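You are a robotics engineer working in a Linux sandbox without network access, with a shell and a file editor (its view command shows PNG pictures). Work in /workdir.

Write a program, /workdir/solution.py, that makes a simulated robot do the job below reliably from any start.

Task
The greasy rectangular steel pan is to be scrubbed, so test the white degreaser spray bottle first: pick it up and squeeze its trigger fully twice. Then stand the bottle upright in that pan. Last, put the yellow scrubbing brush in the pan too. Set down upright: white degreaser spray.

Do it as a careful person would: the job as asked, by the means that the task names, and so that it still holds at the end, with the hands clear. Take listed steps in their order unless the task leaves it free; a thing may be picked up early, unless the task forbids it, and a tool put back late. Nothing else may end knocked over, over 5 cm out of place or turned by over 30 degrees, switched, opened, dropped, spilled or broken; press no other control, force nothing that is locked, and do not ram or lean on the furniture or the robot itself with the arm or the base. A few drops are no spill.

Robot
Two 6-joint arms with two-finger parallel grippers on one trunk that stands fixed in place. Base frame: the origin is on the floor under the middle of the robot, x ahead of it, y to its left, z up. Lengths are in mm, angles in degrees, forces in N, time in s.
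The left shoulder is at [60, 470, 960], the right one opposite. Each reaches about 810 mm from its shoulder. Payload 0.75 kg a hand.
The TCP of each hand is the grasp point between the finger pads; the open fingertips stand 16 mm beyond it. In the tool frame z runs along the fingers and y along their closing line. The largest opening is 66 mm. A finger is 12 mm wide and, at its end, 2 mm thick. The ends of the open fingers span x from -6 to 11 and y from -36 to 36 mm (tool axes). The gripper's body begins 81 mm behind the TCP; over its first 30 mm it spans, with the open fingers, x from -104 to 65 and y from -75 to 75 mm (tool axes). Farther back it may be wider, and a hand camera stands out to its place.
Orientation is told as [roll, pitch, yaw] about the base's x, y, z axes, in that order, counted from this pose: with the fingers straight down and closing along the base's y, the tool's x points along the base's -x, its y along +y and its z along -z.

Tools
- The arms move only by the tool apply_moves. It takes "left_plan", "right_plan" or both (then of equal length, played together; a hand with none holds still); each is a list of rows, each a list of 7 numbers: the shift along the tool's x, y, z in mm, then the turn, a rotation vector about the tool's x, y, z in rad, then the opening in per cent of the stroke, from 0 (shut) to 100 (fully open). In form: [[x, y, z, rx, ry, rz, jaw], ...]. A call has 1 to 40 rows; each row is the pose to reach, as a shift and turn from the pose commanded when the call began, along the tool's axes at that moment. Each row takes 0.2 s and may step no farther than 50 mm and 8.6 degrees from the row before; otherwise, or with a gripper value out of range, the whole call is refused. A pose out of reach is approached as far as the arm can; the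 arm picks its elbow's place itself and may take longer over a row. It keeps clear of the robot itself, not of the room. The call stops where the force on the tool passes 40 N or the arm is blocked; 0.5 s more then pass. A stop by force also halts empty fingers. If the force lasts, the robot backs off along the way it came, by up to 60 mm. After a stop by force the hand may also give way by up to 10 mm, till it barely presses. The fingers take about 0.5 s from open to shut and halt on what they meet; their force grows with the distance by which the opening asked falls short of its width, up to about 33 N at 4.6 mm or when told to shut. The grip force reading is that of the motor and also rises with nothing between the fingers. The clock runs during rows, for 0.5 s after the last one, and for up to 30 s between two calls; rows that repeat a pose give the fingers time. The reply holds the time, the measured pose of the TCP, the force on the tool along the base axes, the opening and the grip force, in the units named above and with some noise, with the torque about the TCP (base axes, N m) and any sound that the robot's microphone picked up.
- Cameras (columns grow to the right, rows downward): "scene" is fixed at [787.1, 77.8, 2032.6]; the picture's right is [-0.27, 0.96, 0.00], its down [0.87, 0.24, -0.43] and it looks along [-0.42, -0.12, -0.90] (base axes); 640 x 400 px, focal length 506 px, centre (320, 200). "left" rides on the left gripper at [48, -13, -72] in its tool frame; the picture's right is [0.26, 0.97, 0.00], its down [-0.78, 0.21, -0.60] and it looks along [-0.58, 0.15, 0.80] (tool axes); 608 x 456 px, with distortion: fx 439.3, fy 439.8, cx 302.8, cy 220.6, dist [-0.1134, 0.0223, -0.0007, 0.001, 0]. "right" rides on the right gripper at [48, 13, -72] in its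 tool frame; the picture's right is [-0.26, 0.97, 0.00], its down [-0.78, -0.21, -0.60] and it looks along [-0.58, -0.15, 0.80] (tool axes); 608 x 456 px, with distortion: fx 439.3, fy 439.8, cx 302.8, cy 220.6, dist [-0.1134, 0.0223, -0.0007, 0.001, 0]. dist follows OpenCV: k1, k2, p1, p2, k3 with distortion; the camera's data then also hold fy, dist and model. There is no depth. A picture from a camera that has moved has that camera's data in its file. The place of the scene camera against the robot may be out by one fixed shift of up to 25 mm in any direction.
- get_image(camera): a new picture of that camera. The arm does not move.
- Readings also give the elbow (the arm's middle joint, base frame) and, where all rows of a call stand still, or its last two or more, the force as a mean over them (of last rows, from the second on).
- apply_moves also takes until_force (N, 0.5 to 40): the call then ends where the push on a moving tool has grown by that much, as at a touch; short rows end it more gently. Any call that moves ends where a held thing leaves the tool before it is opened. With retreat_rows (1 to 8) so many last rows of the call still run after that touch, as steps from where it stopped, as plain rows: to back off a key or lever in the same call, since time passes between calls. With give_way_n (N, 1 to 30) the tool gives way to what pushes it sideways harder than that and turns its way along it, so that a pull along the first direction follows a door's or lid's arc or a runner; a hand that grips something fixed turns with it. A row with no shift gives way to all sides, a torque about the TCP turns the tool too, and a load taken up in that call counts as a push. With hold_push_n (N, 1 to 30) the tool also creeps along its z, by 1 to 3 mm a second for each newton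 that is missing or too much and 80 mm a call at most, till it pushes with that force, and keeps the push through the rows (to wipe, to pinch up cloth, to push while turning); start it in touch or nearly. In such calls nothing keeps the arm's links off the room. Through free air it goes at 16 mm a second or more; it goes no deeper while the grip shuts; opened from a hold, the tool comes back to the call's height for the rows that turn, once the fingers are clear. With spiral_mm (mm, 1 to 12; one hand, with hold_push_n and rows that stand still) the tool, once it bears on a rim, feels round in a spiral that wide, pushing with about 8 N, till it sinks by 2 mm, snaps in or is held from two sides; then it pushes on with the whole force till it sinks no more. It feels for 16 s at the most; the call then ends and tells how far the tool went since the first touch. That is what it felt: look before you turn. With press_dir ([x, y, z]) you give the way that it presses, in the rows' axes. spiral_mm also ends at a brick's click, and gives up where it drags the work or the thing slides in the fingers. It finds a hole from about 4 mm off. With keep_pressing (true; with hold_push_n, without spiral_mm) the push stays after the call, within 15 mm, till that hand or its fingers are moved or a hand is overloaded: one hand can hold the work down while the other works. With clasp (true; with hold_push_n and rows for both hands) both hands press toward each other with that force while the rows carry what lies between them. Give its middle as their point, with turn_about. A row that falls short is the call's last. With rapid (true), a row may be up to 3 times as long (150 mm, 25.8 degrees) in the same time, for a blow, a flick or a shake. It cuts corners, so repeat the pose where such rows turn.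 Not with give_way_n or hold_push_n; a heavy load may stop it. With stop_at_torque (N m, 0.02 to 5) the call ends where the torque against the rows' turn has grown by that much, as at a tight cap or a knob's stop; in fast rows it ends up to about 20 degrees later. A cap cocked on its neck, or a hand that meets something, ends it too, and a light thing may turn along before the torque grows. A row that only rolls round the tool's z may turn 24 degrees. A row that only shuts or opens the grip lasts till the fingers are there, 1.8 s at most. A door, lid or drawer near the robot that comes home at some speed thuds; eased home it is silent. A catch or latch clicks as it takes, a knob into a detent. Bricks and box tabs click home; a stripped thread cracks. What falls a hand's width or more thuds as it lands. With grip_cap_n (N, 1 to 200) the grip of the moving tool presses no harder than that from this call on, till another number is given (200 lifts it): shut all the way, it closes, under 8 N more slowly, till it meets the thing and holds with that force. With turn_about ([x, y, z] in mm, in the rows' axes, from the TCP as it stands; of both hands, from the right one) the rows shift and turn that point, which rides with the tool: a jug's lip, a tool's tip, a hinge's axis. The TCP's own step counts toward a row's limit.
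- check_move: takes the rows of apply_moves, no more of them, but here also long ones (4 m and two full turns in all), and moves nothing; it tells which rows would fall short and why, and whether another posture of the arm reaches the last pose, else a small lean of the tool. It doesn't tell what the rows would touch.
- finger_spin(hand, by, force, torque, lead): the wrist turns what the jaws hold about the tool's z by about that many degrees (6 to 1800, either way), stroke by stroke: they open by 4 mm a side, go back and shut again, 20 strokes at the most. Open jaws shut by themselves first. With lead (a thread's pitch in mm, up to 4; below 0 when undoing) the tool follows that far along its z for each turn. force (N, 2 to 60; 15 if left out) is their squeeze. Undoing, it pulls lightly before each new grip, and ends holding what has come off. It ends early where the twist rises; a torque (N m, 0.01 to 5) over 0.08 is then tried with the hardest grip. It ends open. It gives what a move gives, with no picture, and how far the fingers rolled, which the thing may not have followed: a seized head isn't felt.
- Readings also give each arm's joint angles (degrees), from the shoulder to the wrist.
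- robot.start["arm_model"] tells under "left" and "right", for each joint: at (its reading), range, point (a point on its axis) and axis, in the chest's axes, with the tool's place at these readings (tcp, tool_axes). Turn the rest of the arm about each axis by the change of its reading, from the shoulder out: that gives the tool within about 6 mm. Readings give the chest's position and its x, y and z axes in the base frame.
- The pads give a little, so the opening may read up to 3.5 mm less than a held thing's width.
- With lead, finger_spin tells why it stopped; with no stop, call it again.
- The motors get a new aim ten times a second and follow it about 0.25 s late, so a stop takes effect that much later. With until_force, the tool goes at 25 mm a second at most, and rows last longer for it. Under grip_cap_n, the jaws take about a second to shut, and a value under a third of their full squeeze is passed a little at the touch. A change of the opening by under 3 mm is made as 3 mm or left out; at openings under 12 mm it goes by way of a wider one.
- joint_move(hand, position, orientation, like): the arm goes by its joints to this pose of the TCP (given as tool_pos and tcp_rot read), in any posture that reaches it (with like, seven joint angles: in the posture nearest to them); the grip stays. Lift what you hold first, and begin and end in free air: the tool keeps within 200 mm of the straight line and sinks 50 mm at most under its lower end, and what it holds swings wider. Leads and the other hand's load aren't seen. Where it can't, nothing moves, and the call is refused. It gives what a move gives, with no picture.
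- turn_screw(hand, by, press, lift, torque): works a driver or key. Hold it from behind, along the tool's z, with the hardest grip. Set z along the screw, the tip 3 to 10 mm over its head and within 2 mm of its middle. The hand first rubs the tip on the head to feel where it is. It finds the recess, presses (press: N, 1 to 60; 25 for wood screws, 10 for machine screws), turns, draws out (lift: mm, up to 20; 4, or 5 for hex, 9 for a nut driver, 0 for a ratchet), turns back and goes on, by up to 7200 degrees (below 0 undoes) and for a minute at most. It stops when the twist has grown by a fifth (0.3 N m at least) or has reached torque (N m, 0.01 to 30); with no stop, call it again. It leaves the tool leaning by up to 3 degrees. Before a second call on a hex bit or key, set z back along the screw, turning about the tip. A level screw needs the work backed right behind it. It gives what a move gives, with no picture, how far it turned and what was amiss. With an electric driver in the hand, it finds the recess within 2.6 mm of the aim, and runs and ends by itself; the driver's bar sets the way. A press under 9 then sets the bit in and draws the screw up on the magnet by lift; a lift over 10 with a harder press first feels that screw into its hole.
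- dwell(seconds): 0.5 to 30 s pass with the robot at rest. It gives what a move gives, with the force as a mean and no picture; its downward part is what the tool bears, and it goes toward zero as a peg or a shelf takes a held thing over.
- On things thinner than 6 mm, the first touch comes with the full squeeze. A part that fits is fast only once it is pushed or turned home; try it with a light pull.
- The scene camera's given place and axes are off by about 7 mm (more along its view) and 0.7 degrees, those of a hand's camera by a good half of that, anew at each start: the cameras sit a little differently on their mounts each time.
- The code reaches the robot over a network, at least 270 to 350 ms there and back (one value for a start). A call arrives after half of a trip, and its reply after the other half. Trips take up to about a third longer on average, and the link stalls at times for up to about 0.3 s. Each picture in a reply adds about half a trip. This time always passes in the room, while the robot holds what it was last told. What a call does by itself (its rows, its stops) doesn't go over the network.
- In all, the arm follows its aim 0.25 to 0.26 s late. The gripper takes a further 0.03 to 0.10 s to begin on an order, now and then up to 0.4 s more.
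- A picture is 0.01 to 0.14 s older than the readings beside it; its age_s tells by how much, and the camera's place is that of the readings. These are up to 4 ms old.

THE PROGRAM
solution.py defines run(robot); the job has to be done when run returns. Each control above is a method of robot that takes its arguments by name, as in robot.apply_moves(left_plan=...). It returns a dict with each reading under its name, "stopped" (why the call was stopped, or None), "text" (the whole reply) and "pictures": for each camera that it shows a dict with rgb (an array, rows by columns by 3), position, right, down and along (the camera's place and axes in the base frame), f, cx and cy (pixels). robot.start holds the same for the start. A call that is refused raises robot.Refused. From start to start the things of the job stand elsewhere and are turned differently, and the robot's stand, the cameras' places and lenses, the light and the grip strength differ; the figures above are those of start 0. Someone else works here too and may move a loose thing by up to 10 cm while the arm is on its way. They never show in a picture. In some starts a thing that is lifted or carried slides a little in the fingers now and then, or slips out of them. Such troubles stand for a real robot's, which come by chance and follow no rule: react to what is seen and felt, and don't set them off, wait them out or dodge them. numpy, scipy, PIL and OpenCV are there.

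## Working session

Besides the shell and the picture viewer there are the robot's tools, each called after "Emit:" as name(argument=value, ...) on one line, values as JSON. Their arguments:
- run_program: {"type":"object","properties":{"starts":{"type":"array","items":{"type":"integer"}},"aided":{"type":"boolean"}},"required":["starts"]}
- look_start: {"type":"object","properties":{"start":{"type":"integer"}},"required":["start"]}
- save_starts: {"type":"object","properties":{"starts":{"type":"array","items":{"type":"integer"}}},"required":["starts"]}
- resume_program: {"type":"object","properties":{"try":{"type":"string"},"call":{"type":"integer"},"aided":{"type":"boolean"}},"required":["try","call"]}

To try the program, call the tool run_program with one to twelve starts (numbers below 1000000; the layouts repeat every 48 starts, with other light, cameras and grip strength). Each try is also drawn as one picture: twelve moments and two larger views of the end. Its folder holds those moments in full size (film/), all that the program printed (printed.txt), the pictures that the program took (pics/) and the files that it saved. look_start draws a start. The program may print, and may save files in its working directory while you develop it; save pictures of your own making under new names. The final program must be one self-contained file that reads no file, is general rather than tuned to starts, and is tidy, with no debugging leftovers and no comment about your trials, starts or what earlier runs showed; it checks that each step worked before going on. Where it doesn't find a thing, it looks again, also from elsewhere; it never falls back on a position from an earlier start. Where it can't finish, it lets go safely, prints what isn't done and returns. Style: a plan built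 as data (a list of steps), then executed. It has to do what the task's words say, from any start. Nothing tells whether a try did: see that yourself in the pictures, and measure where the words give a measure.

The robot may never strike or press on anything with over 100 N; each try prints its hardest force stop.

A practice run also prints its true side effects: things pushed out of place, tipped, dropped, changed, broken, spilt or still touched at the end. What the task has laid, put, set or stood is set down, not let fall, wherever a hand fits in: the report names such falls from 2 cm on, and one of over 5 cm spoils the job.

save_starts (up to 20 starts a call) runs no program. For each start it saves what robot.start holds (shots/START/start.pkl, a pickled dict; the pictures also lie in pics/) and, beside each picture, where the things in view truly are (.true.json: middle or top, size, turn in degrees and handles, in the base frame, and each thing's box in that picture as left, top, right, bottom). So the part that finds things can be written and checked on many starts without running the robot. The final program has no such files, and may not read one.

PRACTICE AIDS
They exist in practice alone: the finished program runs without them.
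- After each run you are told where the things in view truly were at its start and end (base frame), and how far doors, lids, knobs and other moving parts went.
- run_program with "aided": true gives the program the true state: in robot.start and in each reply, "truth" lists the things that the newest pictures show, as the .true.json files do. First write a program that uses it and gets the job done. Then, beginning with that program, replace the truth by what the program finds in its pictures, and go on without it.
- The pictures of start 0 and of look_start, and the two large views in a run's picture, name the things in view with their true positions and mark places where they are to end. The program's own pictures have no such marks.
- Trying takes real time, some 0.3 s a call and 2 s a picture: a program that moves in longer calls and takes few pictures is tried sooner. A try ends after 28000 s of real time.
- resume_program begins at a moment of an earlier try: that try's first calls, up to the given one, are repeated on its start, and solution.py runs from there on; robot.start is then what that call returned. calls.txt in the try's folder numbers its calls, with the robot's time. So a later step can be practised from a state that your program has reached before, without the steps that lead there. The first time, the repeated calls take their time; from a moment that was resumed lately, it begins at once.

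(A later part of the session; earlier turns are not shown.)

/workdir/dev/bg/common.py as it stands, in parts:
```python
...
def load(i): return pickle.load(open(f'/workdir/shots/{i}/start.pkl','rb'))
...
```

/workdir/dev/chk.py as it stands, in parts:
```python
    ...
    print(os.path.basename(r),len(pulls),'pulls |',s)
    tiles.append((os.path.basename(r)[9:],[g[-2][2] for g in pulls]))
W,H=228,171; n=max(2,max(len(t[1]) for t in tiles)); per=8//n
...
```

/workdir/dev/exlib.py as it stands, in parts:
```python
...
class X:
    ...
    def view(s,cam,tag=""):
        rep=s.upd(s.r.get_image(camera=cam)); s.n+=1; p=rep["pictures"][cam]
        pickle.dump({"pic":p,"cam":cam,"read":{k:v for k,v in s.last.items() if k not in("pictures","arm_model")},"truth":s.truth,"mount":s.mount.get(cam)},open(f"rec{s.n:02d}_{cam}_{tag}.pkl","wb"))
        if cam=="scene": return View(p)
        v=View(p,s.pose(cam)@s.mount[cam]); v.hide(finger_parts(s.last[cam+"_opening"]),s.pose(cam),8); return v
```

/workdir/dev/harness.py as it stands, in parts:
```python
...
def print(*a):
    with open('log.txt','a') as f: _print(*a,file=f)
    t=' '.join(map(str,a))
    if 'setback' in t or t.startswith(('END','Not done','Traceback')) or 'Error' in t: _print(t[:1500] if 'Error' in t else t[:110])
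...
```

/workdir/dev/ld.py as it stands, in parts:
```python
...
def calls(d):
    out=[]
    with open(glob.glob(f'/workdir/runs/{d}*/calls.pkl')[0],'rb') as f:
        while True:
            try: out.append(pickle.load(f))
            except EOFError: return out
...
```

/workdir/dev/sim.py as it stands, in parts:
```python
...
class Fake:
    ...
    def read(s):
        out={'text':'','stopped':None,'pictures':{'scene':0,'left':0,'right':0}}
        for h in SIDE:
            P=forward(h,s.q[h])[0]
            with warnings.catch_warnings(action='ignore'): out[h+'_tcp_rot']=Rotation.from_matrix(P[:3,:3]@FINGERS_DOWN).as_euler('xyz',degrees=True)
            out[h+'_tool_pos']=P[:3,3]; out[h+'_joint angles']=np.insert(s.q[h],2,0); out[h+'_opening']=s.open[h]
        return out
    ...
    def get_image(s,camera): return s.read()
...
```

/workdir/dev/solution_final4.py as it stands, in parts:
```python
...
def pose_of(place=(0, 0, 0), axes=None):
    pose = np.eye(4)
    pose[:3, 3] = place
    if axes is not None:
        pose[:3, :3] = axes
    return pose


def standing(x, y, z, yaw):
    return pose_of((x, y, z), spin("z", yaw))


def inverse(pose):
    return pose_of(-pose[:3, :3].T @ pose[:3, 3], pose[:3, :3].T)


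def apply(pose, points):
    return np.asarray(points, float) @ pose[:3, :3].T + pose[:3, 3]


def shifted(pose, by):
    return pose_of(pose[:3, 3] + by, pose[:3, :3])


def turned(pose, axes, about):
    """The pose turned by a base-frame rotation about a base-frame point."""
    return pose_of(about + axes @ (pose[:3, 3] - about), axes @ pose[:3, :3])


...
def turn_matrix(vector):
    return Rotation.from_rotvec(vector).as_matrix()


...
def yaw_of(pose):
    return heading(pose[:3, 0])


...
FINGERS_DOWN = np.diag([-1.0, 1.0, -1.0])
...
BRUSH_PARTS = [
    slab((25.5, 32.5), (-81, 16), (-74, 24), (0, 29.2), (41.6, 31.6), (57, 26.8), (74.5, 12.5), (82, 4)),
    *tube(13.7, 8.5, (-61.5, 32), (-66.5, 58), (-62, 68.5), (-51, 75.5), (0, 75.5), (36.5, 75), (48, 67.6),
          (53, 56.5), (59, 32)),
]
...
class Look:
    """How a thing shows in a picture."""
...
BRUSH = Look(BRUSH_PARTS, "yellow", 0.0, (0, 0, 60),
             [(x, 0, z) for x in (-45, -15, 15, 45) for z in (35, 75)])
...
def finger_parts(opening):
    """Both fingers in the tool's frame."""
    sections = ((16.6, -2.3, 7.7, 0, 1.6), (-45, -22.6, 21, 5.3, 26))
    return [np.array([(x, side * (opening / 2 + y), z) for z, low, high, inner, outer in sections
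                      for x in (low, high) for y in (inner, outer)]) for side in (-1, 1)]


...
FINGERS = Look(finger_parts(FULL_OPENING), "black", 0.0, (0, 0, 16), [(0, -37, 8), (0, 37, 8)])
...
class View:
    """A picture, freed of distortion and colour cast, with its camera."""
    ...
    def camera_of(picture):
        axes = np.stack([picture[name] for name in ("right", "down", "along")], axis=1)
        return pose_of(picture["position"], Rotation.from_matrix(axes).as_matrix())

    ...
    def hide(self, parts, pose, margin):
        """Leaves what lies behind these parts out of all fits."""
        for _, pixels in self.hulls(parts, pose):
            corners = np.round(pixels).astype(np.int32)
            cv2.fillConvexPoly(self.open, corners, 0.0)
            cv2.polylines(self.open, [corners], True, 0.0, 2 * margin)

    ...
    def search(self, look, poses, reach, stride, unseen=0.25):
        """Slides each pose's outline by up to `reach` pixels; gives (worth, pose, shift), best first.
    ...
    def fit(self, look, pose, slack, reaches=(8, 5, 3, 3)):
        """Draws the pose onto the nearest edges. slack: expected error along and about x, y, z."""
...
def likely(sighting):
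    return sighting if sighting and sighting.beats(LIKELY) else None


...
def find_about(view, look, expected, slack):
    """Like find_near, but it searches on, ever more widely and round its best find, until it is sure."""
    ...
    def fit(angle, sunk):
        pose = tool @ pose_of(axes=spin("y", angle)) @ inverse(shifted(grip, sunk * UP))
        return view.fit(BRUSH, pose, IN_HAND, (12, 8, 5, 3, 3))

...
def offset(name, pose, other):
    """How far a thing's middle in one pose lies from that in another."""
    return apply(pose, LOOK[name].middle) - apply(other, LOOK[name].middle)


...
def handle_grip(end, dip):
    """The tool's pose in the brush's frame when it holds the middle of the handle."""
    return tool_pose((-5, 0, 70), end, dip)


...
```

```bash
cd /workdir/dev; cat > off9351.py <<'E'
import sys,json,numpy as np,cv2
sys.path.insert(0,'/workdir/dev')
from solution_final4 import *
np.set_printoptions(suppress=True,precision=1,linewidth=200)
P='/workdir/runs/073_start9351/pics/'
def pic(n):
    d=json.load(open(P+n+'.json')); d['rgb']=cv2.imread(P+n+'.png')[:,:,::-1].copy(); return d
NOM=pose_of((48,13,-72),Rotation.from_matrix(np.array([[-0.2588,0.9659,0],[-0.775,-0.2077,-0.597],[-0.5767,-0.1545,0.802]]).T).as_matrix())
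p0=pic('000_right'); view=View(p0,NOM); axes=view.camera[:3,:3]
_, pose, shift = view.search(FINGERS, [pose_of(d * axes[:, 2]) for d in range(-12, 13, 4)], 40, 2)[0]
guess = shifted(pose, axes[:, :2] @ shift * 100 / view.f)
fingers = view.fit(FINGERS, guess, np.array([8, 8, 8, 0.3, 0.3, 0.3]), (12, 8, 8, 5, 3, 3))
mount=inverse(fingers.pose)@view.camera
exp=standing(360,-280,855,-92)
for n,slack in (('130_right',60),('132_right',20),('135_right',10),('137_right',10)):
    p=pic(n); tool=View.camera_of(p)@inverse(NOM); v=View(p,tool@mount); v.hide(finger_parts(66),tool,8)
    for nm,e in (('chain',exp),('true',standing(360,-280,855,-92)),('flip',standing(360,-280,855,88))):
        s=find_about(v,BRUSH,e,slack if nm=='chain' else 25)
        print(n,nm,'tool',tool[:3,3],'mid',apply(s.pose,BRUSH.middle),'foot',s.pose[:3,3],'yaw %.0f'%yaw_of(s.pose),'tilt %.1f'%np.degrees(np.arccos(s.pose[2,2])),'sc %.2f seen %.2f'%(s.score,s.seen))
        if nm=='chain': nxt=s.pose
    exp=nxt
E
python off9351.py; cd ..; grep -h -B9 "picked.*brush" runs/054_start*/log.txt | cut -c1-170 | head -60
```

```text
130_right chain tool [ 356.2 -350.4 1021.1] mid [ 362.9 -264.3  915.9] foot [ 361.2 -262.2  855.9] yaw -95 tilt 2.6 sc 0.76 seen 0.79
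130_right true tool [ 356.2 -350.4 1021.1] mid [ 362.7 -265.4  916.4] foot [ 361.3 -263.2  856.5] yaw -95 tilt 2.5 sc 0.77 seen 0.79
130_right flip tool [ 356.2 -350.4 1021.1] mid [ 361.5 -238.9  912.5] foot [ 367.8 -241.6  852.9] yaw 78 tilt 6.6 sc 0.54 seen 0.89
132_right chain tool [ 362.1 -321.4 1018.5] mid [ 360.7 -264.6  914.4] foot [ 359.2 -262.6  854.4] yaw -95 tilt 2.4 sc 0.88 seen 0.61
132_right true tool [ 362.1 -321.4 1018.5] mid [ 361.  -262.8  913.8] foot [ 359.2 -261.4  853.8] yaw -95 tilt 2.2 sc 0.87 seen 0.62
132_right flip tool [ 362.1 -321.4 1018.5] mid [ 369.4 -212.7  887.6] foot [ 364.4 -212.6  827.8] yaw 92 tilt 4.9 sc 0.52 seen 0.83
135_right chain tool [ 359.8 -284.2  973.7] mid [ 360.5 -267.8  914.5] foot [ 358.3 -265.   854.6] yaw -95 tilt 3.4 sc 0.80 seen 0.49
135_right true tool [ 359.8 -284.2  973.7] mid [ 360.4 -268.4  914.5] foot [ 358.3 -265.2  854.6] yaw -95 tilt 3.6 sc 0.82 seen 0.48
135_right flip tool [ 359.8 -284.2  973.7] mid [ 357.1 -263.3  926. ] foot [ 347.2 -265.4  866.9] yaw 83 tilt 9.7 sc 0.46 seen 0.49
137_right chain tool [ 364.4 -263.3  925. ] mid [ 360.8 -273.9  917.4] foot [ 359.3 -272.1  857.4] yaw -95 tilt 2.2 sc 0.81 seen 0.46
137_right true tool [ 364.4 -263.3  925. ] mid [ 360.7 -274.2  917.4] foot [ 359.3 -272.3  857.5] yaw -95 tilt 2.2 sc 0.78 seen 0.47
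137_right flip tool [ 364.4 -263.3  925. ] mid [ 370.6 -255.3  902.3] foot [ 371.9 -259.3  842.5] yaw 82 tilt 3.9 sc 0.57 seen 0.44
pick up the brush
   [108 t228] pick right brush bearing 180 dip 60
   [113 t237] #40 survey bottle [466. 229. 859.] 22 err [ -5.9 -17. ] brush [ 318. -210.  855.] 176 err [ -1.8 -18.1] pan [399. 311. 855.] 164 err [ -5.2 -17.3]
   [114 t237] #41 r brush sc 0.87 seen 0.58 col 1.00 d [-6.  -0.2 -1. ] dyaw -0 tilt 1.8 tcp [ 71.4  -2.  145.2]
   [116 t240] #42 r brush sc 0.89 seen 0.61 col 1.00 d [-1.7  0.5  0.3] dyaw -0 tilt 1.8 tcp [ 75.5  -1.8 142.4]
   [118 t245] #43 r brush sc 0.79 seen 0.43 col 1.00 d [-1.6 -0.5 -0.2] dyaw -0 tilt 1.9 tcp [ 28.9  -1.5 114.2]
   [120 t249] #44 r brush sc 0.76 seen 0.38 col 0.97 d [-2.  -1.3  0.3] dyaw 0 tilt 1.7 tcp [-7.7 -0.5 70.2]
   [123 t253] brushlook 45
   [125 t259] brushlook 46
   [126 t259] picked right brush open 22.5 grip [-8.  -0.4 69.2] bias [ 2.2 22.8  0.5] true [ 318. -192.  989.] yaw 175 tilt 1
--
   [146 t301] pick left brush bearing 0 dip 74
   [146 t301] route left 2 legs
   [152 t309] #50 survey bottle [466. 229. 859.] 22 err [ -5.8 -17.1] brush [318. -40. 855.] -105 err [  0.6 -15.7] pan [399. 311. 855.] 164 err [ -5.2 -17.3]
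   [153 t309] #51 l brush sc 0.95 seen 0.65 col 0.97 d [-1.5  3.6 -5.9] dyaw 3 tilt 0.9 tcp [-64.8   6.8 169.2]
   [155 t312] #52 l brush sc 0.95 seen 0.68 col 0.97 d [-0.6  0.  -0.3] dyaw 3 tilt 0.8 tcp [-65.4   4.4 158.3]
   [157 t316] #53 l brush sc 0.86 seen 0.54 col 0.99 d [-1.9  0.9  0.7] dyaw -0 tilt 0.9 tcp [-28.    3.2 122.4]
   [159 t320] #54 l brush sc 0.85 seen 0.44 col 1.00 d [-0.7  4.   0.9] dyaw -0 tilt 1.3 tcp [-1.1  0.9 68.5]
   [163 t326] brushlook 55
   [165 t332] brushlook 56
   [166 t332] picked left brush open 21.1 grip [-6.  -1.4 67.2] bias [-2.2 12.  -3. ] true [321. -25. 995.] yaw -105 tilt 8
--
   [121 t263] #41 survey bottle [430.  75. 859.] 175 err [ 14.9 -32.3] brush [ 324. -144.  855.] 4 err [ 11.4 -34. ] pan [486. 114. 855.] 180 err [ 16.2 -32.6]
   [122 t263] #42 r brush sc 0.93 seen 0.59 col 1.00 d [-5.7 24.7 -7.3] dyaw 1 tilt 2.5 tcp [-62.  -18.8 171.9]
   [124 t266] #43 r brush sc 0.91 seen 0.73 col 1.00 d [ 0.2 -0.1 -2. ] dyaw 1 tilt 2.7 tcp [-70.    6.8 159.9]
   [125 t266] #44 survey bottle [431.  75. 859.] 174 err [ 15.2 -32.4] brush [ 324. -144.  855.] 4 err [ 11.4 -34. ] pan [486. 114. 855.] 180 err [ 16.2 -32.6]
   [130 t275] #45 survey bottle [430.  75. 859.] 174 err [ 15.  -32.3] brush [ 324. -144.  855.] 4 err [ 11.4 -34. ] pan [486. 114. 855.] 180 err [ 16.2 -32.5]
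   [136 t285] #46 r brush sc 0.80 seen 0.64 col 1.00 d [ 1.2 -1.2  2.3] dyaw -0 tilt 2.8 tcp [-29.3   2.4 116.8]
   [138 t289] #47 r brush sc 0.76 seen 0.56 col 1.00 d [ 0.3 -1.8 -0. ] dyaw 0 tilt 2.5 tcp [-5.3  0.1 69.3]
   [141 t293] brushlook 48
   [143 t299] brushlook 49
   [144 t299] picked right brush open 21.7 grip [-4.9  0.4 68.3] bias [-17.4  38.4   0.7] true [ 312. -111.  992.] yaw 5 tilt 0
--
   [165 t339] route left 2 legs
   [172 t349] #53 survey bottle [430.  75. 859.] 175 err [ 14.9 -32.3] brush [ 370. -106.  855.] -30 err [ 15.4 -32.4] pan [486. 114. 855.] 180 err [ 16.1 -32.6]
   [173 t349] #54 l brush sc 0.91 seen 0.70 col 0.88 d [ 6.7 -4.9 -2. ] dyaw -5 tilt 4.3 tcp [-91.9  -0.9 152. ]
   [175 t352] #55 l brush sc 0.91 seen 0.69 col 0.88 d [ 1.  -0.1 -3.2] dyaw -5 tilt 4.3 tcp [-84.6  -4.4 149.8]
   [178 t357] #56 l brush sc 0.90 seen 0.64 col 0.93 d [-2.8 -0.   0.1] dyaw -0 tilt 4.7 tcp [-81.9   3.6 142.5]
   [180 t361] #57 l brush sc 0.86 seen 0.50 col 1.00 d [ 0.6  2.3 -2.6] dyaw -0 tilt 4.3 tcp [-40.9  -4.8 115.1]
   [182 t365] #58 l brush sc 0.74 seen 0.45 col 1.00 d [-1.9  1.9 -2.1] dyaw -0 tilt 4.3 tcp [-3.1 -0.  74.1]
   [186 t371] brushlook 59
   [188 t377] brushlook 60
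   [189 t377] picked left brush open 22.3 grip [-3.5  1.7 70.1] bias [-19.6  25.1   0.9] true [356. -75. 987.] yaw -30 tilt 8
--
   [118 t268] #42 r brush sc 0.95 seen 0.76 col 0.54 d [-18.9  17.3   2.6] dyaw 5 tilt 0.0 tcp [-110.6   -5.   142.4]
   [120 t272] #43 r brush sc 0.91 seen 0.68 col 0.85 d [2.4 1.2 0.5] dyaw 4 tilt 0.6 tcp [-86.9   8.7 140.5]
   [121 t272] #44 survey bottle [467.  91. 859.] -3 err [23.5 -7.8] brush [ 472. -256.  855.] 104 err [ 24.7 -20.2] pan [508. 177. 855.] 95 err [23.9 -4.2]
   [125 t279] #45 survey bottle [467.  92. 859.] -5 err [23.4 -7.6] brush [ 472. -256.  855.] 104 err [ 24.7 -20.2] pan [508. 177. 855.] 95 err [23.9 -4.2]
   [130 t286] #46 r brush sc 0.96 seen 0.65 col 0.35 d [-1.   0.7 -0.6] dyaw -0 tilt 0.6 tcp [-88.6  -1.  144. ]
   [132 t290] #47 r brush sc 0.93 seen 0.47 col 0.71 d [ 3.8 -2.2  1.1] dyaw 0 tilt 0.5 tcp [-35.7   2.1 112.6]
   [134 t294] #48 r brush sc 0.75 seen 0.47 col 0.68 d [ 2.2 -1.2  1. ] dyaw 0 tilt 0.7 tcp [-4.2  2.4 68.6]
   [137 t297] brushlook 49
   [139 t303] brushlook 50
   [140 t303] picked right brush open 21.8 grip [-3.7  2.7 67.4] bias [-24.4  21.5   0.3] true [ 446. -235.  990.] yaw 105 tilt 0
--
   [174 t367] #57 survey bottle [467.  92. 859.] -7 err [23.5 -7.6] brush [ 409. -106.  855.] -36 err [ 22.2 -11.9] pan [508. 177. 855.] 95 err [23.9 -4.3]
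   [174 t367] route left 2 legs
   [180 t379] #58 survey bottle [467.  92. 859.] -8 err [23.5 -7.3] brush [ 409. -106.  855.] -36 err [ 22.2 -11.9] pan [508. 177. 855.] 95 err [23.9 -4.3]
   [180 t379] route left 2 legs
   [188 t392] #59 l brush sc 0.89 seen 0.64 col 1.00 d [-4.7 -1.1 -0.7] dyaw -1 tilt 4.7 tcp [-97.3   2.4 122.6]
```

```bash
cd /workdir; cat > solution.py <<'E'
def run(robot):
    s=robot.start
    print(s.get("text"))
    r=robot.dwell(seconds=0.5)
    for k in ("time_s","right_tool_pos","right_tcp_rot","right_opening","right_wrist_force","right_joint angles"): print(k,r.get(k))
E
```

```text
(no output)
```

Emit:
resume_program(try="073_start9351", call=113)

```text
start 9351: the program ran to its end; ended at 266 s after 1 calls; force stops 0; side effects: none; picture: runs/075_start9351/film.png
truly, at the start (base frame, mm): white degreaser spray middle [469.0, -227.0, 1010.0], turned 11.0 degrees; degreaser trigger middle [436.0, -233.0, 1120.0], turned to -0.0 degrees (shut 0.0, open 22.0); gastro pan top [451.0, 20.0, 859.0], turned -86.0 degrees; scrubbing brush middle [360.0, -280.0, 897.0], turned -92.0 degrees; steam pan middle [451.0, 20.0, 905.0], turned -86.0 degrees; sponge middle [750.0, 455.0, 871.0]
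truly, at the end (base frame, mm): white degreaser spray middle [438.0, 96.0, 1014.0], turned 10.0 degrees; degreaser trigger middle [405.0, 90.0, 1124.0], turned to -0.0 degrees (shut 0.0, open 22.0); gastro pan top [451.0, 20.0, 859.0], turned -86.0 degrees; scrubbing brush middle [363.0, -278.0, 897.0], turned -92.0 degrees; steam pan middle [451.0, 20.0, 905.0], turned -86.0 degrees; utensil drawer middle [519.0, -405.0, 704.0], slid to 0.0 (shut 0.0, open 400.0); carrot end middle [639.0, -175.0, 863.0], turned -10.0 degrees; carrot end middle [679.0, -190.0, 863.0], turned -90.0 degrees; carrot end middle [704.0, -230.0, 863.0], turned -50.0 degrees; steel scourer middle [694.0, -500.0, 872.0], turned -90.0 degrees; towel drawer middle [512.0, -405.0, 511.0], slid to 0.0 (shut 0.0, open 400.0)
truly, parts that move: degreaser trigger turns from 0 (shut) to 22 (open) degrees: -0 at the start, -0 to 22 on the way, -0 at the end; utensil drawer slides from 0 (shut) to 400 (open) mm: 0 at the start, 0 to 0 on the way, 0 at the end; dish soap pump slides from 0 (shut) to 20 (open) mm: -0 at the start, -0 to -0 on the way, -0 at the end; towel drawer slides from 0 (shut) to 400 (open) mm: 0 at the start, 0 to 0 on the way, 0 at the end
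time_s: 264.1
left_tool_pos: [202.9, 589.9, 1208.3]
left_tcp_rot: [0.0, -27.8, 40.0]
left_wrist_force: [0.3, 1.0, 1.4]
left_torque: [0.03, 0.0, -0.01]
left_opening: 66.1
left_grasp_force: 0.2
left_joint angles: [-40.0, -42.4, 0.0, 99.4, 0.1, 95.2, -0.1]
left_elbow: [-60.9, 367.8, 1221.9]
right_tool_pos: [369.5, -261.2, 912.2]
right_tcp_rot: [1.2, -24.3, 86.6]
right_wrist_force: [0.4, 0.3, 6.4]
right_torque: [-0.15, 0.37, 0.13]
right_opening: 66.1
right_grasp_force: 0.1
right_joint angles: [22.3, 4.0, 0.0, 118.4, 29.0, 51.5, -81.7]
right_elbow: [134.0, -439.9, 1255.0]
right joints allow a turn about the tool's z of: [250.0, -90.0]
chest position: [-0.2, 0.1, 960.0]
chest axes: [[1.0, 0.0, 0.0002], [0.0, 1.0, 0.0], [-0.0002, 0.0, 1.0]]
time_s 265.5
right_tool_pos [369.9, -262.2, 906.8]
right_tcp_rot [1.1, -24.0, 86.8]
right_opening 66.1
right_wrist_force [1.5, 0.1, 6.3]
right_joint angles [22.3, 4.6, 0.0, 118.7, 28.9, 50.7, -82.1]
```

Emit:
resume_program(try="073_start9351", call=112)

```text
start 9351: the program ran to its end; ended at 262 s after 1 calls; force stops 0; side effects: none; picture: runs/076_start9351/film.png
truly, at the start (base frame, mm): white degreaser spray middle [469.0, -227.0, 1010.0], turned 11.0 degrees; degreaser trigger middle [436.0, -233.0, 1120.0], turned to -0.0 degrees (shut 0.0, open 22.0); gastro pan top [451.0, 20.0, 859.0], turned -86.0 degrees; scrubbing brush middle [360.0, -280.0, 897.0], turned -92.0 degrees; steam pan middle [451.0, 20.0, 905.0], turned -86.0 degrees; sponge middle [750.0, 455.0, 871.0]
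truly, at the end (base frame, mm): white degreaser spray middle [438.0, 96.0, 1014.0], turned 10.0 degrees; degreaser trigger middle [405.0, 90.0, 1124.0], turned to -0.0 degrees (shut 0.0, open 22.0); gastro pan top [451.0, 20.0, 859.0], turned -86.0 degrees; scrubbing brush middle [360.0, -280.0, 897.0], turned -92.0 degrees; steam pan middle [451.0, 20.0, 905.0], turned -86.0 degrees; carrot end middle [639.0, -175.0, 863.0], turned -10.0 degrees; utensil drawer middle [519.0, -405.0, 704.0], slid to 0.0 (shut 0.0, open 400.0); carrot end middle [679.0, -190.0, 863.0], turned -90.0 degrees; carrot end middle [704.0, -230.0, 863.0], turned -50.0 degrees; steel scourer middle [694.0, -500.0, 872.0], turned -90.0 degrees
truly, parts that move: degreaser trigger turns from 0 (shut) to 22 (open) degrees: -0 at the start, -0 to 22 on the way, -0 at the end; utensil drawer slides from 0 (shut) to 400 (open) mm: 0 at the start, 0 to 0 on the way, 0 at the end; dish soap pump slides from 0 (shut) to 20 (open) mm: -0 at the start, -0 to -0 on the way, -0 at the end
taken
time_s 262.2
right_tool_pos [364.4, -262.8, 923.6]
right_tcp_rot [2.8, -18.1, 83.6]
right_opening 66.1
right_wrist_force [0.0, -0.9, 5.8]
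right_joint angles [25.2, 3.1, 0.0, 115.3, 20.4, 56.1, -69.5]
```

```bash
cd /workdir; cp dev/solution_final4.py solution.py; cd dev; cat > off9351b.py <<'E'
exec(open('off9351.py').read().split("exp=standing")[0])
rng=np.random.default_rng(0)
p=pic('137_right'); tool=pose_of([364.4,-263.3,925],Rotation.from_euler('xyz',[2.8,-18.1,83.6],degrees=True).as_matrix()@FINGERS_DOWN)
print(View.camera_of(p)@inverse(NOM)-tool)
grip=handle_grip(180,74)
exp=tool@inverse(grip); print(exp[:3,3],yaw_of(exp))
v=View(p,tool@mount); v.hide(finger_parts(66),tool,8)
for k in range(40):
    e=shifted(turned(exp,turn_matrix(np.radians(rng.normal(0,1.0,3))),apply(exp,BRUSH.middle)),rng.normal(0,2.5,3))
    s=find_about(v,BRUSH,e,10); g=s.pose@grip
    print(k,'goal',g[:3,3],'rot',Rotation.from_matrix(g[:3,:3]@FINGERS_DOWN).as_euler('xyz',degrees=True),'sc %.2f seen %.2f worth %.2f'%(s.score,s.seen,s.worth))
E
python off9351b.py
```

```text
[[ 0. -0.  0.  0.]
 [-0. -0. -0.  0.]
 [ 0. -0. -0. -0.]
 [ 0.  0.  0.  0.]]
[ 360.9 -265.4  854.9] -95.62797182613964
0 goal [ 361.4 -269.3  927.6] rot [  1.7 -17.6  83.9] sc 0.80 seen 0.46 worth 0.52
1 goal [ 361.3 -269.8  927.7] rot [  1.6 -17.7  84. ] sc 0.79 seen 0.47 worth 0.52
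2 goal [ 361.4 -269.   927.7] rot [  1.7 -17.4  83.9] sc 0.79 seen 0.46 worth 0.51
3 goal [ 361.5 -269.2  927.5] rot [  1.7 -17.6  83.9] sc 0.76 seen 0.47 worth 0.50
4 goal [ 370.4 -247.7  913.9] rot [ -2.9 -23.8  88.1] sc 0.57 seen 0.58 worth 0.53
5 goal [ 361.4 -269.4  927.6] rot [  1.7 -17.6  83.9] sc 0.77 seen 0.47 worth 0.50
6 goal [ 361.4 -269.5  927.6] rot [  1.7 -17.6  83.9] sc 0.81 seen 0.46 worth 0.52
7 goal [ 361.4 -269.5  927.5] rot [  1.7 -17.8  84. ] sc 0.81 seen 0.46 worth 0.52
8 goal [ 361.5 -269.2  927.4] rot [  1.7 -17.7  84. ] sc 0.79 seen 0.47 worth 0.51
9 goal [ 361.4 -269.2  927.6] rot [  1.7 -17.5  83.9] sc 0.80 seen 0.41 worth 0.50
10 goal [ 371.2 -258.3  908.9] rot [  1.  -23.4  86.9] sc 0.58 seen 0.47 worth 0.52
11 goal [ 361.5 -269.   927.5] rot [  1.8 -17.6  83.9] sc 0.76 seen 0.47 worth 0.50
12 goal [ 361.3 -269.9  927.7] rot [  1.6 -17.8  84. ] sc 0.81 seen 0.47 worth 0.52
13 goal [ 361.5 -269.   927.6] rot [  1.8 -17.5  83.9] sc 0.76 seen 0.47 worth 0.50
14 goal [ 361.4 -269.2  927.6] rot [  1.7 -17.5  83.9] sc 0.78 seen 0.46 worth 0.51
15 goal [ 361.5 -269.   927.6] rot [  1.8 -17.5  83.9] sc 0.75 seen 0.47 worth 0.49
16 goal [ 361.4 -269.7  927.6] rot [  1.7 -17.7  83.9] sc 0.80 seen 0.46 worth 0.52
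17 goal [ 361.3 -269.8  927.6] rot [  1.6 -17.7  84. ] sc 0.82 seen 0.46 worth 0.53
18 goal [ 361.4 -269.   927.6] rot [  1.7 -17.4  83.8] sc 0.76 seen 0.47 worth 0.50
19 goal [ 361.4 -269.7  927.6] rot [  1.7 -17.8  84. ] sc 0.81 seen 0.47 worth 0.52
20 goal [ 361.5 -269.3  927.5] rot [  1.8 -17.7  83.9] sc 0.80 seen 0.46 worth 0.51
21 goal [ 361.4 -269.3  927.6] rot [  1.7 -17.6  83.9] sc 0.80 seen 0.47 worth 0.52
22 goal [ 361.5 -268.6  927.5] rot [  1.8 -17.5  83.9] sc 0.79 seen 0.40 worth 0.49
23 goal [ 361.5 -268.   927.6] rot [  1.8 -17.   83.7] sc 0.79 seen 0.40 worth 0.50
24 goal [ 361.4 -269.7  927.5] rot [  1.7 -17.8  84. ] sc 0.81 seen 0.46 worth 0.52
25 goal [ 361.5 -269.1  927.5] rot [  1.8 -17.5  83.9] sc 0.79 seen 0.46 worth 0.51
26 goal [ 361.5 -269.1  927.5] rot [  1.8 -17.6  83.9] sc 0.76 seen 0.46 worth 0.50
27 goal [ 371.5 -258.2  908.4] rot [  1.5 -23.5  86.7] sc 0.58 seen 0.47 worth 0.52
28 goal [ 361.4 -269.7  927.5] rot [  1.7 -17.9  84.1] sc 0.80 seen 0.47 worth 0.52
29 goal [ 361.3 -269.9  927.6] rot [  1.6 -17.8  84. ] sc 0.82 seen 0.46 worth 0.53
30 goal [ 370.9 -260.   909.4] rot [  0.6 -23.7  87. ] sc 0.59 seen 0.47 worth 0.52
31 goal [ 361.5 -268.9  927.5] rot [  1.8 -17.5  83.9] sc 0.75 seen 0.47 worth 0.49
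32 goal [ 361.5 -269.3  927.5] rot [  1.7 -17.7  84. ] sc 0.81 seen 0.46 worth 0.52
33 goal [ 361.4 -269.7  927.6] rot [  1.7 -17.7  83.9] sc 0.78 seen 0.46 worth 0.51
34 goal [ 361.4 -269.8  927.6] rot [  1.6 -17.7  84. ] sc 0.84 seen 0.46 worth 0.53
35 goal [ 361.5 -269.   927.5] rot [  1.8 -17.6  83.9] sc 0.76 seen 0.47 worth 0.50
36 goal [ 361.4 -269.3  927.6] rot [  1.7 -17.6  83.9] sc 0.77 seen 0.47 worth 0.51
37 goal [ 361.5 -269.   927.5] rot [  1.8 -17.5  83.9] sc 0.80 seen 0.46 worth 0.51
38 goal [ 361.4 -269.5  927.7] rot [  1.6 -17.6  83.9] sc 0.81 seen 0.47 worth 0.52
39 goal [ 361.4 -269.4  927.6] rot [  1.7 -17.6  83.9] sc 0.82 seen 0.46 worth 0.53
```

```bash
cd /workdir; grep -l "slipped out" runs/*/printed.txt; echo --; grep -h "force on the tool" -B1 runs/06[6-9]*/printed.txt runs/07*/printed.txt | cut -c1-90; python - <<'E'
import glob,os
r='runs/073_start9375'
L=[l.split() for l in open(r+'/calls.txt')]
pics=sorted((int(os.path.basename(p).split('_')[0]),os.path.basename(p)) for p in glob.glob(r+'/pics/*.png')); pics=[p for p in pics if p[0]>0]
k=0; out=[]
for l in L:
    if l[3]=='get_image': out.append(f"{l[0]}:{l[1]}:{pics[k][1][:-4]}"); k+=1
    else: out.append(f"{l[0]}:{l[1]}:{l[3][0]}")
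print(' '.join(out[60:125]))
E
sed -i 's/g\[-2\]\[2\] for g in pulls/g[max(-2,-len(g))][2] for g in pulls/' dev/chk.py; python dev/chk.py 073 | cut -c1-150
```

```text
runs/045_start6043/printed.txt
runs/045_start7001/printed.txt
runs/045_start7014/printed.txt
runs/045_start7019/printed.txt
runs/045_start7042/printed.txt
--
stand the bottle upright in the pan
  setback: a move was stopped: stopped in row 8 (right hand): the force on the tool passed
--
squeeze the trigger fully again
  setback: a move was stopped: stopped in row 4 (left hand): the force on the tool passed 
--
stand the bottle upright in the pan
  setback: a move was stopped: stopped in row 7 (left hand): the force on the tool passed 
61:129.9:077_right 62:131.5:a 63:133.1:a 64:133.4:080_right 65:137.1:a 66:138.9:a 67:139.3:084_right 68:150.3:a 69:153.1:a 70:154.8:a 71:155.1:089_right 72:155.8:090_right 73:157.8:j 74:159.4:j 75:161.0:j 76:161.3:095_left 77:163.7:a 78:164.1:097_left 79:167.2:a 80:167.6:099_left 81:170.3:a 82:170.6:102_left 83:174.0:a 84:174.3:104_left 85:174.9:105_right 86:177.3:a 87:177.6:107_left 88:185.0:a 89:187.2:a 90:189.9:a 91:190.2:112_left 92:195.8:a 93:200.0:a 94:200.4:116_left 95:201.4:117_right 96:203.8:a 97:204.1:119_left 98:211.9:a 99:213.9:a 100:215.4:a 101:217.4:a 102:224.2:a 103:225.8:j 104:227.3:j 105:228.8:j 106:229.2:130_scene 107:237.1:a 108:242.0:a 109:244.1:a 110:244.4:135_right 111:247.2:a 112:249.2:a 113:251.1:a 114:252.7:a 115:254.3:a 116:255.9:a 117:257.5:a 118:259.4:a 119:261.1:a 120:262.5:a 121:264.6:a 122:269.0:a 123:274.5:j 124:274.8:151_scene 125:276.4:152_right
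073_start9351 2 pulls | s2 r9 l5 r1 l3 r1 l3 s1 r2 s1 r1 s2 r2 s1 r2 s2 r3 s2 r2 s2 r2 s2 r2 s2 r2 s2 r2 s2 r2 s2 r2 s2 r4 s2 r2 s2 r2 s2 r2 s1
073_start9355 2 pulls | s2 r8 s1 r10 l5 r1 l3 r1 l3 s1 r2 s2 r1 s2 r4 s2 r7 s1 r1 s1
073_start9359 2 pulls | s2 r2 s1 r8 l6 r1 l3 r1 l3 s1 r2 s1 r1 s2 r2 s2 r2 s1 r5 s1 r1 s1
073_start9363 2 pulls | s2 r2 s1 r8 l6 r1 l3 r1 l3 s1 r2 s1 r1 s2 r2 s1 r6 s1 r1 s1
073_start9367 2 pulls | s2 r2 s1 r7 l6 r1 l3 r1 l4 s1 r2 s2 r1 s2 l7 s1 l1 s1
073_start9371 2 pulls | s2 r2 s1 r7 l6 r1 l3 r1 l3 s1 r2 s2 r1 s2 r2 s1 r5 s1 l2 s1 l6 s2 l1 s1
073_start9375 3 pulls | s2 r2 s2 r6 s1 r9 l5 r1 l3 r1 l1 s1 r1 s1 r10 l6 r1 l3 s1 r2 s2 r1 s2 r7 s1 l7 s1 l1 s1
073_start9379 2 pulls | s2 r2 s1 r7 l5 s1 r1 s1 l9 r6 l1 r3 l1 r3 s1 l2 s2 l1 s2 r2 s1 r5 s1 l7 s1 l1 s1
073_start9383 2 pulls | s2 r9 l6 r1 l3 r1 l3 s2 r2 s1 r1 s2 r2 s2 r5 s1 l8 s2 l1 s1
073_start9387 2 pulls | s2 r2 s1 r6 s1 r2 s1 r8 l5 r1 l3 r1 l3 s1 r2 s3 r2 s3 r1 s2 r7 s2 r1 s1
073_start9391 2 pulls | s2 r2 s1 r8 l5 r1 l3 r1 l3 s1 r2 s2 r1 s2 r2 s1 r5 s2 r1 s1
073_start9395 2 pulls | s2 r2 s1 r7 s1 r10 l6 r1 l3 r1 l3 s1 r2 s2 r1 s2 r2 s1 r5 s2 r1 s1
```

View /tmp/pulls.png

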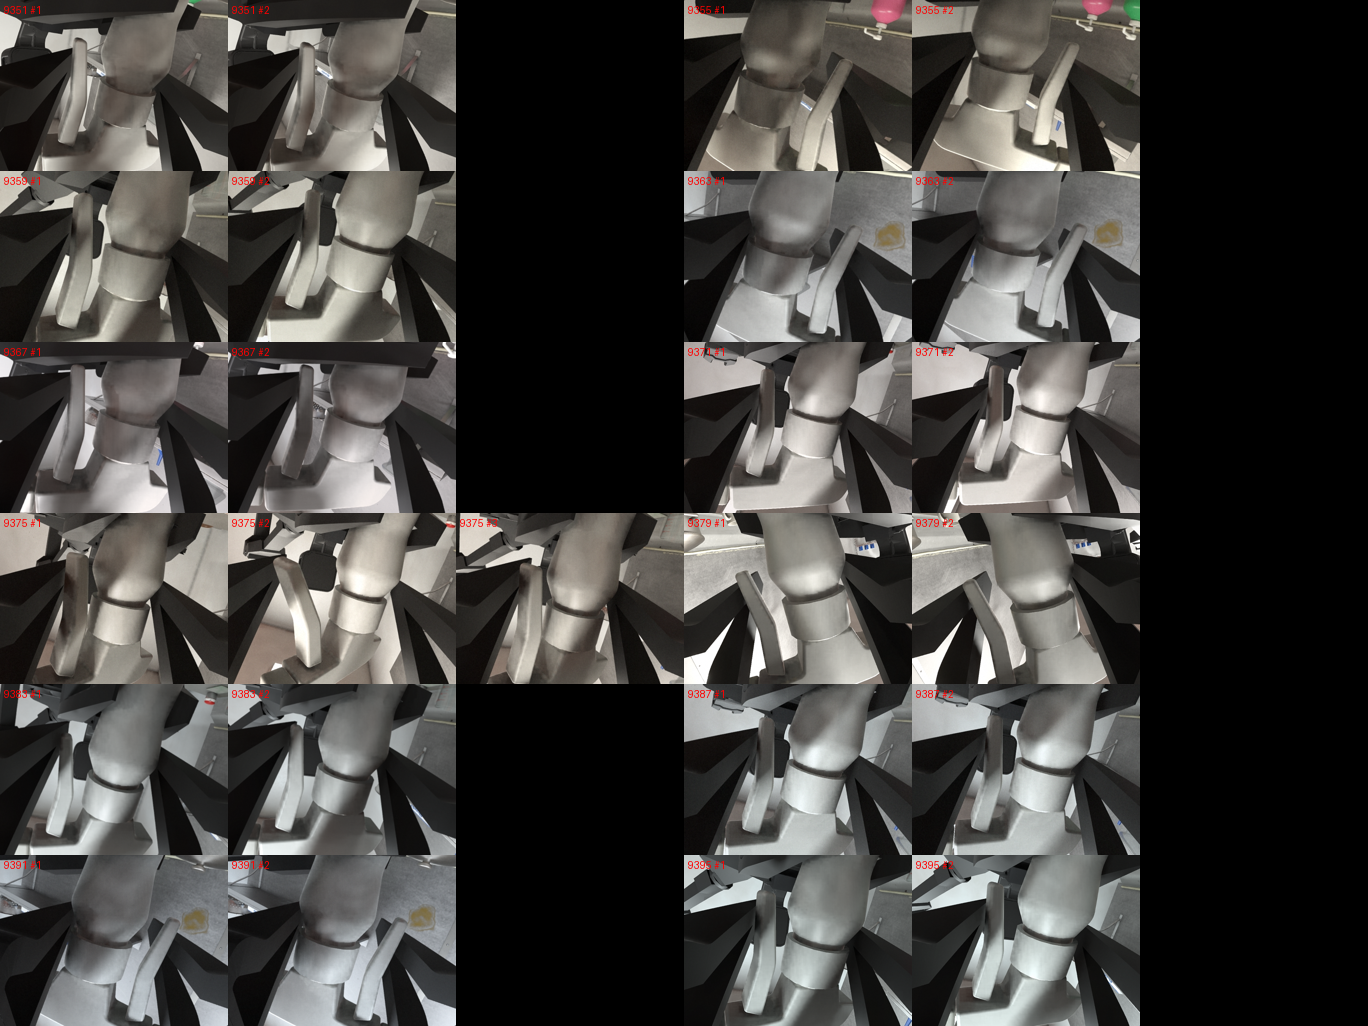

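```bash
cd /workdir; cat > solution.py <<'E'
def run(robot):
    s=robot.start
    print(s.get("text"))
    r=robot.get_image(camera="left")
    t=r.get("truth"); t=t["things"] if isinstance(t,dict) else t
    print([x for x in t or [] if "degreaser" in x["name"]])
    print(r["left_opening"], r["left_wrist_force"], r["right_wrist_force"])
E
for s in 6043 7001 7014; do echo == $s; grep -B7 -A2 "slipped out" runs/045_start$s/log.txt | cut -c1-170 | head -12; done
```

```text
== 6043
   [117 t263] #43 r brush sc 0.82 seen 0.64 col 0.96 d [-3.  -9.2  4.7] dyaw 6 tilt 4.5 tcp [ 69.1  -3.3 137.2]
   [119 t267] #44 r brush sc 0.85 seen 0.66 col 0.98 d [ 0.1  1.9 -1.7] dyaw -0 tilt 4.3 tcp [ 79.8  -0.1 145.7]
   [121 t271] #45 r brush sc 0.83 seen 0.49 col 0.93 d [4.6 0.2 1.8] dyaw 0 tilt 4.4 tcp [ 30.5  -3.9 111.2]
   [123 t274] #46 r brush sc 0.68 seen 0.44 col 1.00 d [ 0.8 -0.   1.1] dyaw 0 tilt 4.5 tcp [-3.2 -0.9 68.7]
   [126 t278] brushlook 47
   [127 t284] INJECT drop
   [128 t284] TEXT apply_moves ['heard: thud']
  setback: the brush slipped out of the right hand
   [134 t296] #48 survey bottle [362. 123. 859.] 117 err [ -6.2 -12.8] brush MISSING pan [413.  76. 855.] 65 err [ -5.4 -13.5]
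find the pan, the bottle and the brush
== 7001
   [126 t251] #42 l brush sc 0.93 seen 0.77 col 1.00 d [  9.7 -15.8  -2.1] dyaw 3 tilt 3.1 tcp [-81.4   0.9 168.8]
   [128 t255] #43 l brush sc 0.92 seen 0.68 col 1.00 d [-0.2 -1.8 -1.3] dyaw 3 tilt 2.8 tcp [-63.2   2.2 165.6]
   [130 t259] #44 l brush sc 0.87 seen 0.55 col 1.00 d [-2.1  1.1 -0.4] dyaw 0 tilt 3.0 tcp [-26.9   0.1 120.5]
   [132 t263] #45 l brush sc 0.81 seen 0.43 col 1.00 d [-1.2  2.5 -0.4] dyaw -0 tilt 3.4 tcp [ 0.2 -0.4 71.8]
   [136 t268] brushlook 46
   [137 t274] INJECT drop
   [138 t274] TEXT apply_moves ['heard: thud']
  setback: the brush slipped out of the left hand
   [141 t282] route left 2 legs
   [148 t291] #47 survey bottle [452. 267. 859.] 78 err [ 3.6 10.3] brush [336.   9. 855.] -63 err [0.6 9.2] pan [436. 364. 855.] 83 err [ 5.4 11.1]
== 7014
   [214 t443] #79 r brush sc 0.90 seen 0.80 col 1.00 d [  7.  -18.1   1.2] dyaw -2 tilt 3.3 tcp [-76.5   9.1 164.5]
   [216 t447] #80 r brush sc 0.92 seen 0.72 col 1.00 d [0.2 1.6 0.2] dyaw -2 tilt 3.4 tcp [-61.9  -2.  165.4]
   [218 t452] #81 r brush sc 0.86 seen 0.58 col 1.00 d [-0.2  2.4 -1.9] dyaw 1 tilt 3.6 tcp [-27.3  -1.9 121.6]
   [220 t456] #82 r brush sc 0.83 seen 0.50 col 1.00 d [-1.5  1.9 -1.7] dyaw 0 tilt 3.4 tcp [-1.4 -0.9 71.1]
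   [224 t461] brushlook 83
   [225 t468] INJECT drop
   [226 t468] TEXT apply_moves ['heard: thud']
  setback: the brush slipped out of the right hand
   [233 t481] #84 survey bottle [542. -67. 859.] 66 err [-13.9 -24.2] brush [ 306. -310.  855.] -33 err [-16.6 -24.5] pan [458. -53. 855.] -1 err [-12.5 -24.3]
pick up the brush
```

Emit:
resume_program(try="073_start9375", call=100, aided=true)

```text
start 9375: the program crashed; ended at 216 s after 1 calls; force stops 1, the hardest at 40 N; side effects: degreaser is still touched; degreaser trigger is still touched; picture: runs/077_start9375/film.png
truly, at the start (base frame, mm): white degreaser spray middle [626.0, -151.0, 1010.0], turned -31.0 degrees; degreaser trigger middle [598.0, -134.0, 1120.0], turned to -0.0 degrees (shut 0.0, open 22.0); gastro pan top [504.0, 126.0, 859.0], turned -81.0 degrees; scrubbing brush middle [380.0, -351.0, 897.0], turned 25.0 degrees; steam pan middle [504.0, 126.0, 905.0], turned -81.0 degrees
truly, at the end (base frame, mm): white degreaser spray middle [315.0, -58.0, 1084.0], turned -56.0 degrees; degreaser trigger middle [303.0, -32.0, 1191.0], turned to 22.0 degrees (shut 0.0, open 22.0); gastro pan top [504.0, 126.0, 859.0], turned -81.0 degrees; scrubbing brush middle [380.0, -351.0, 897.0], turned 25.0 degrees; steam pan middle [504.0, 126.0, 905.0], turned -81.0 degrees
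truly, parts that move: degreaser trigger turns from 0 (shut) to 22 (open) degrees: -0 at the start, -0 to 22 on the way, 22 at the end; sanitiser pump slides from 0 (shut) to 20 (open) mm: -0 at the start, -0 to -0 on the way, -0 at the end; dish soap pump slides from 0 (shut) to 20 (open) mm: -0 at the start, -0 to -0 on the way, -0 at the end; utensil drawer slides from 0 (shut) to 400 (open) mm: 0 at the start, 0 to 0 on the way, 0 at the end
time_s: 215.4
left_tool_pos: [317.8, -45.2, 1179.2]
left_tcp_rot: [-4.8, -75.8, -123.3]
left_wrist_force: [9.7, -7.8, 5.1]
left_torque: [-0.13, 0.25, -0.17]
left_opening: 50.7
left_grasp_force: 30.5
left_joint angles: [43.9, 38.0, 0.0, 38.9, 74.9, 87.9, -74.7]
left_elbow: [227.2, 309.0, 1160.0]
right_tool_pos: [323.9, -43.2, 1134.1]
right_tcp_rot: [-164.1, -81.3, -124.5]
right_wrist_force: [0.0, -0.1, -2.7]
right_torque: [0.54, -0.21, 0.26]
right_opening: 30.5
right_grasp_force: 33.5
right_joint angles: [49.9, -0.6, 0.0, 121.9, -31.3, -44.7, 24.2]
right_elbow: [96.1, -427.0, 1261.0]
left joints allow a turn about the tool's z of: [100.0, -250.0]
chest position: [0.2, 0.1, 960.1]
chest axes: [[1.0, 0.0, -0.0001], [0.0, 1.0, 0.0], [0.0001, 0.0, 1.0]]
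stops so far: 1, the hardest at 40 N
stopped in row 4 (left hand): the force on the tool passed its limit at 40 N (the readings are from after the stop); the commanded pose is now the measured one
[{'name': 'white degreaser spray', 'centre': [315.0, -58.0, 1084.0], 'size': [97.0, 84.0, 310.0], 'yaw': -56.0, 'tilt': 4, 'foot_top_z': [925.0, 1243.0]}, {'name': 'degreaser trigger', 'centre': [303.0, -32.0, 1191.0], 'handles': [[302.0, -32.0, 1176.0]], 'moves': 'turns', 'axis': [-0.82, -0.56, 0.05], 'pivot': [303.0, -28.0, 1219.0], 'now': 22.0, 'shut_open': [0.0, 22.0]}]
Traceback (most recent call last):
  File "solution.py", line 7, in run
    print(r["left_opening"], r["left_wrist_force"], r["right_wrist_force"])
          ~^^^^^^^^^^^^^^^^
KeyError: 'left_opening'
```

```bash
cd /workdir; cp dev/solution_final4.py solution.py
```

```text
(no output)
```

```bash
nproc; cd /workdir/dev; md5sum ../solution.py; cat > t_col.py <<'E'
import os
os.environ['OMP_NUM_THREADS']='1'; os.environ['OPENBLAS_NUM_THREADS']='1'
import sys,glob,pickle,numpy as np,cv2,multiprocessing as mp
cv2.setNumThreads(1)
sys.path.insert(0,'/workdir/dev')
from solution_final4 import *
def mk(ys,zs=(35,75)): return Look(BRUSH_PARTS,'yellow',0.0,(0,0,60),[(x,y,z) for x in (-45,-15,15,45) for y in ys for z in zs])
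V={'old':BRUSH,'y3':mk((-8,0,8)),'y2':mk((-8,8)),'y2low':mk((-8,8),(30,75))}
def one(f):
    r=pickle.load(open(f,'rb'))
    fits=[x for x in r['fits'] if x[0]=='brush' and x[2] is not None and x[3][0]<=10]
    if not fits: return None
    _,exp,ref,a=fits[0]; h=r['cam']; rd=r['read']
    tool=pose_of(rd[h+'_tool_pos'],Rotation.from_euler('xyz',rd[h+'_tcp_rot'],degrees=True).as_matrix()@FINGERS_DOWN)
    if (inverse(ref)@tool)[2,3]>130: return None
    p=dict(r['pic']); p['rgb']=cv2.imdecode(p['rgb'],1)
    v=View(p,tool@r['mount'][h]); v.hide(finger_parts(rd[h+'_opening']),tool,8)
    rng=np.random.default_rng(1); out={k:[] for k in V}
    for k in range(3):
        e=shifted(turned(exp,turn_matrix(np.radians(rng.normal(0,1.0,3))),apply(exp,BRUSH.middle)),rng.normal(0,2.5,3))
        for n,L in V.items():
            s=likely(find_about(v,L,e,10))
            out[n].append((np.linalg.norm(offset('brush',s.pose,ref)),s.score,s.colour) if s else (99,0,0))
    return f,out
if __name__=='__main__':
    fs=[f for b in ('043','044','051','053','054') for f in sorted(glob.glob(f'/workdir/runs/{b}_start*/rec*.pkl')) if not f.endswith('scene.pkl')]
    with mp.Pool(os.cpu_count()) as P: res=[x for x in P.imap_unordered(one,fs,8) if x]
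    pickle.dump(res,open('t_col.pkl','wb'))
    print(len(res),'pictures')
    for n in V:
        A=np.array([o[n] for _,o in res]).reshape(-1,3); good=A[:,0]<6
        print(n,'off>6:',(~good).sum(),'off>10:',(A[:,0]>10).sum(),'of',len(A),'colour pct',np.percentile(A[good,2],[1,5,20,50]).round(2))
    for f,o in res:
        if any(x[0]>6 for n in V for x in o[n]): print(f[14:],{n:[(round(x[0]),round(x[1],2)) for x in o[n]] for n in V})
E
time timeout 560 python t_col.py
```

```text
2
91f9bd5071e032642436f01ab3c1593c  ../solution.py
197 pictures
old off>6: 5 off>10: 1 of 591 colour pct [0.6  0.72 0.94 1.  ]
y3 off>6: 9 off>10: 1 of 591 colour pct [0.79 0.83 0.96 1.  ]
y2 off>6: 10 off>10: 3 of 591 colour pct [0.84 0.88 0.97 1.  ]
y2low off>6: 10 off>10: 4 of 591 colour pct [0.84 0.88 0.97 1.  ]
043_start6036/rec53_left.pkl {'old': [(1, 0.76), (4, 0.75), (3, 0.74)], 'y3': [(0, 0.73), (2, 0.77), (3, 0.74)], 'y2': [(10, 0.75), (2, 0.77), (3, 0.74)], 'y2low': [(10, 0.75), (2, 0.77), (3, 0.74)]}
044_start7023/rec56_left.pkl {'old': [(1, 0.59), (6, 0.63), (2, 0.58)], 'y3': [(0, 0.6), (6, 0.63), (2, 0.58)], 'y2': [(0, 0.6), (6, 0.63), (2, 0.58)], 'y2low': [(0, 0.6), (6, 0.63), (2, 0.58)]}
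044_start7023/rec40_right.pkl {'old': [(9, 0.53), (40, 0.62), (4, 0.49)], 'y3': [(9, 0.51), (36, 0.66), (3, 0.51)], 'y2': [(9, 0.47), (12, 0.5), (99, 0)], 'y2low': [(9, 0.47), (12, 0.5), (99, 0)]}
053_start8082/rec70_right.pkl {'old': [(5, 0.69), (0, 0.77), (0, 0.76)], 'y3': [(0, 0.77), (8, 0.65), (0, 0.76)], 'y2': [(0, 0.77), (8, 0.65), (0, 0.76)], 'y2low': [(0, 0.76), (5, 0.66), (0, 0.76)]}
053_start8097/rec42_right.pkl {'old': [(7, 0.81), (0, 0.7), (1, 0.72)], 'y3': [(6, 0.67), (9, 0.65), (8, 0.65)], 'y2': [(2, 0.74), (9, 0.65), (8, 0.65)], 'y2low': [(2, 0.74), (9, 0.65), (14, 0.63)]}
054_start8122/rec61_left.pkl {'old': [(8, 0.72), (2, 0.67), (1, 0.68)], 'y3': [(8, 0.72), (2, 0.67), (1, 0.68)], 'y2': [(8, 0.72), (2, 0.67), (1, 0.68)], 'y2low': [(8, 0.72), (2, 0.67), (7, 0.66)]}
054_start8135/rec56_left.pkl {'old': [(2, 0.68), (0, 0.59), (1, 0.6)], 'y3': [(2, 0.68), (0, 0.59), (7, 0.59)], 'y2': [(2, 0.68), (0, 0.59), (7, 0.59)], 'y2low': [(2, 0.68), (0, 0.59), (7, 0.59)]}
real	2m5.598s
user	3m52.761s
sys	0m13.253s
```

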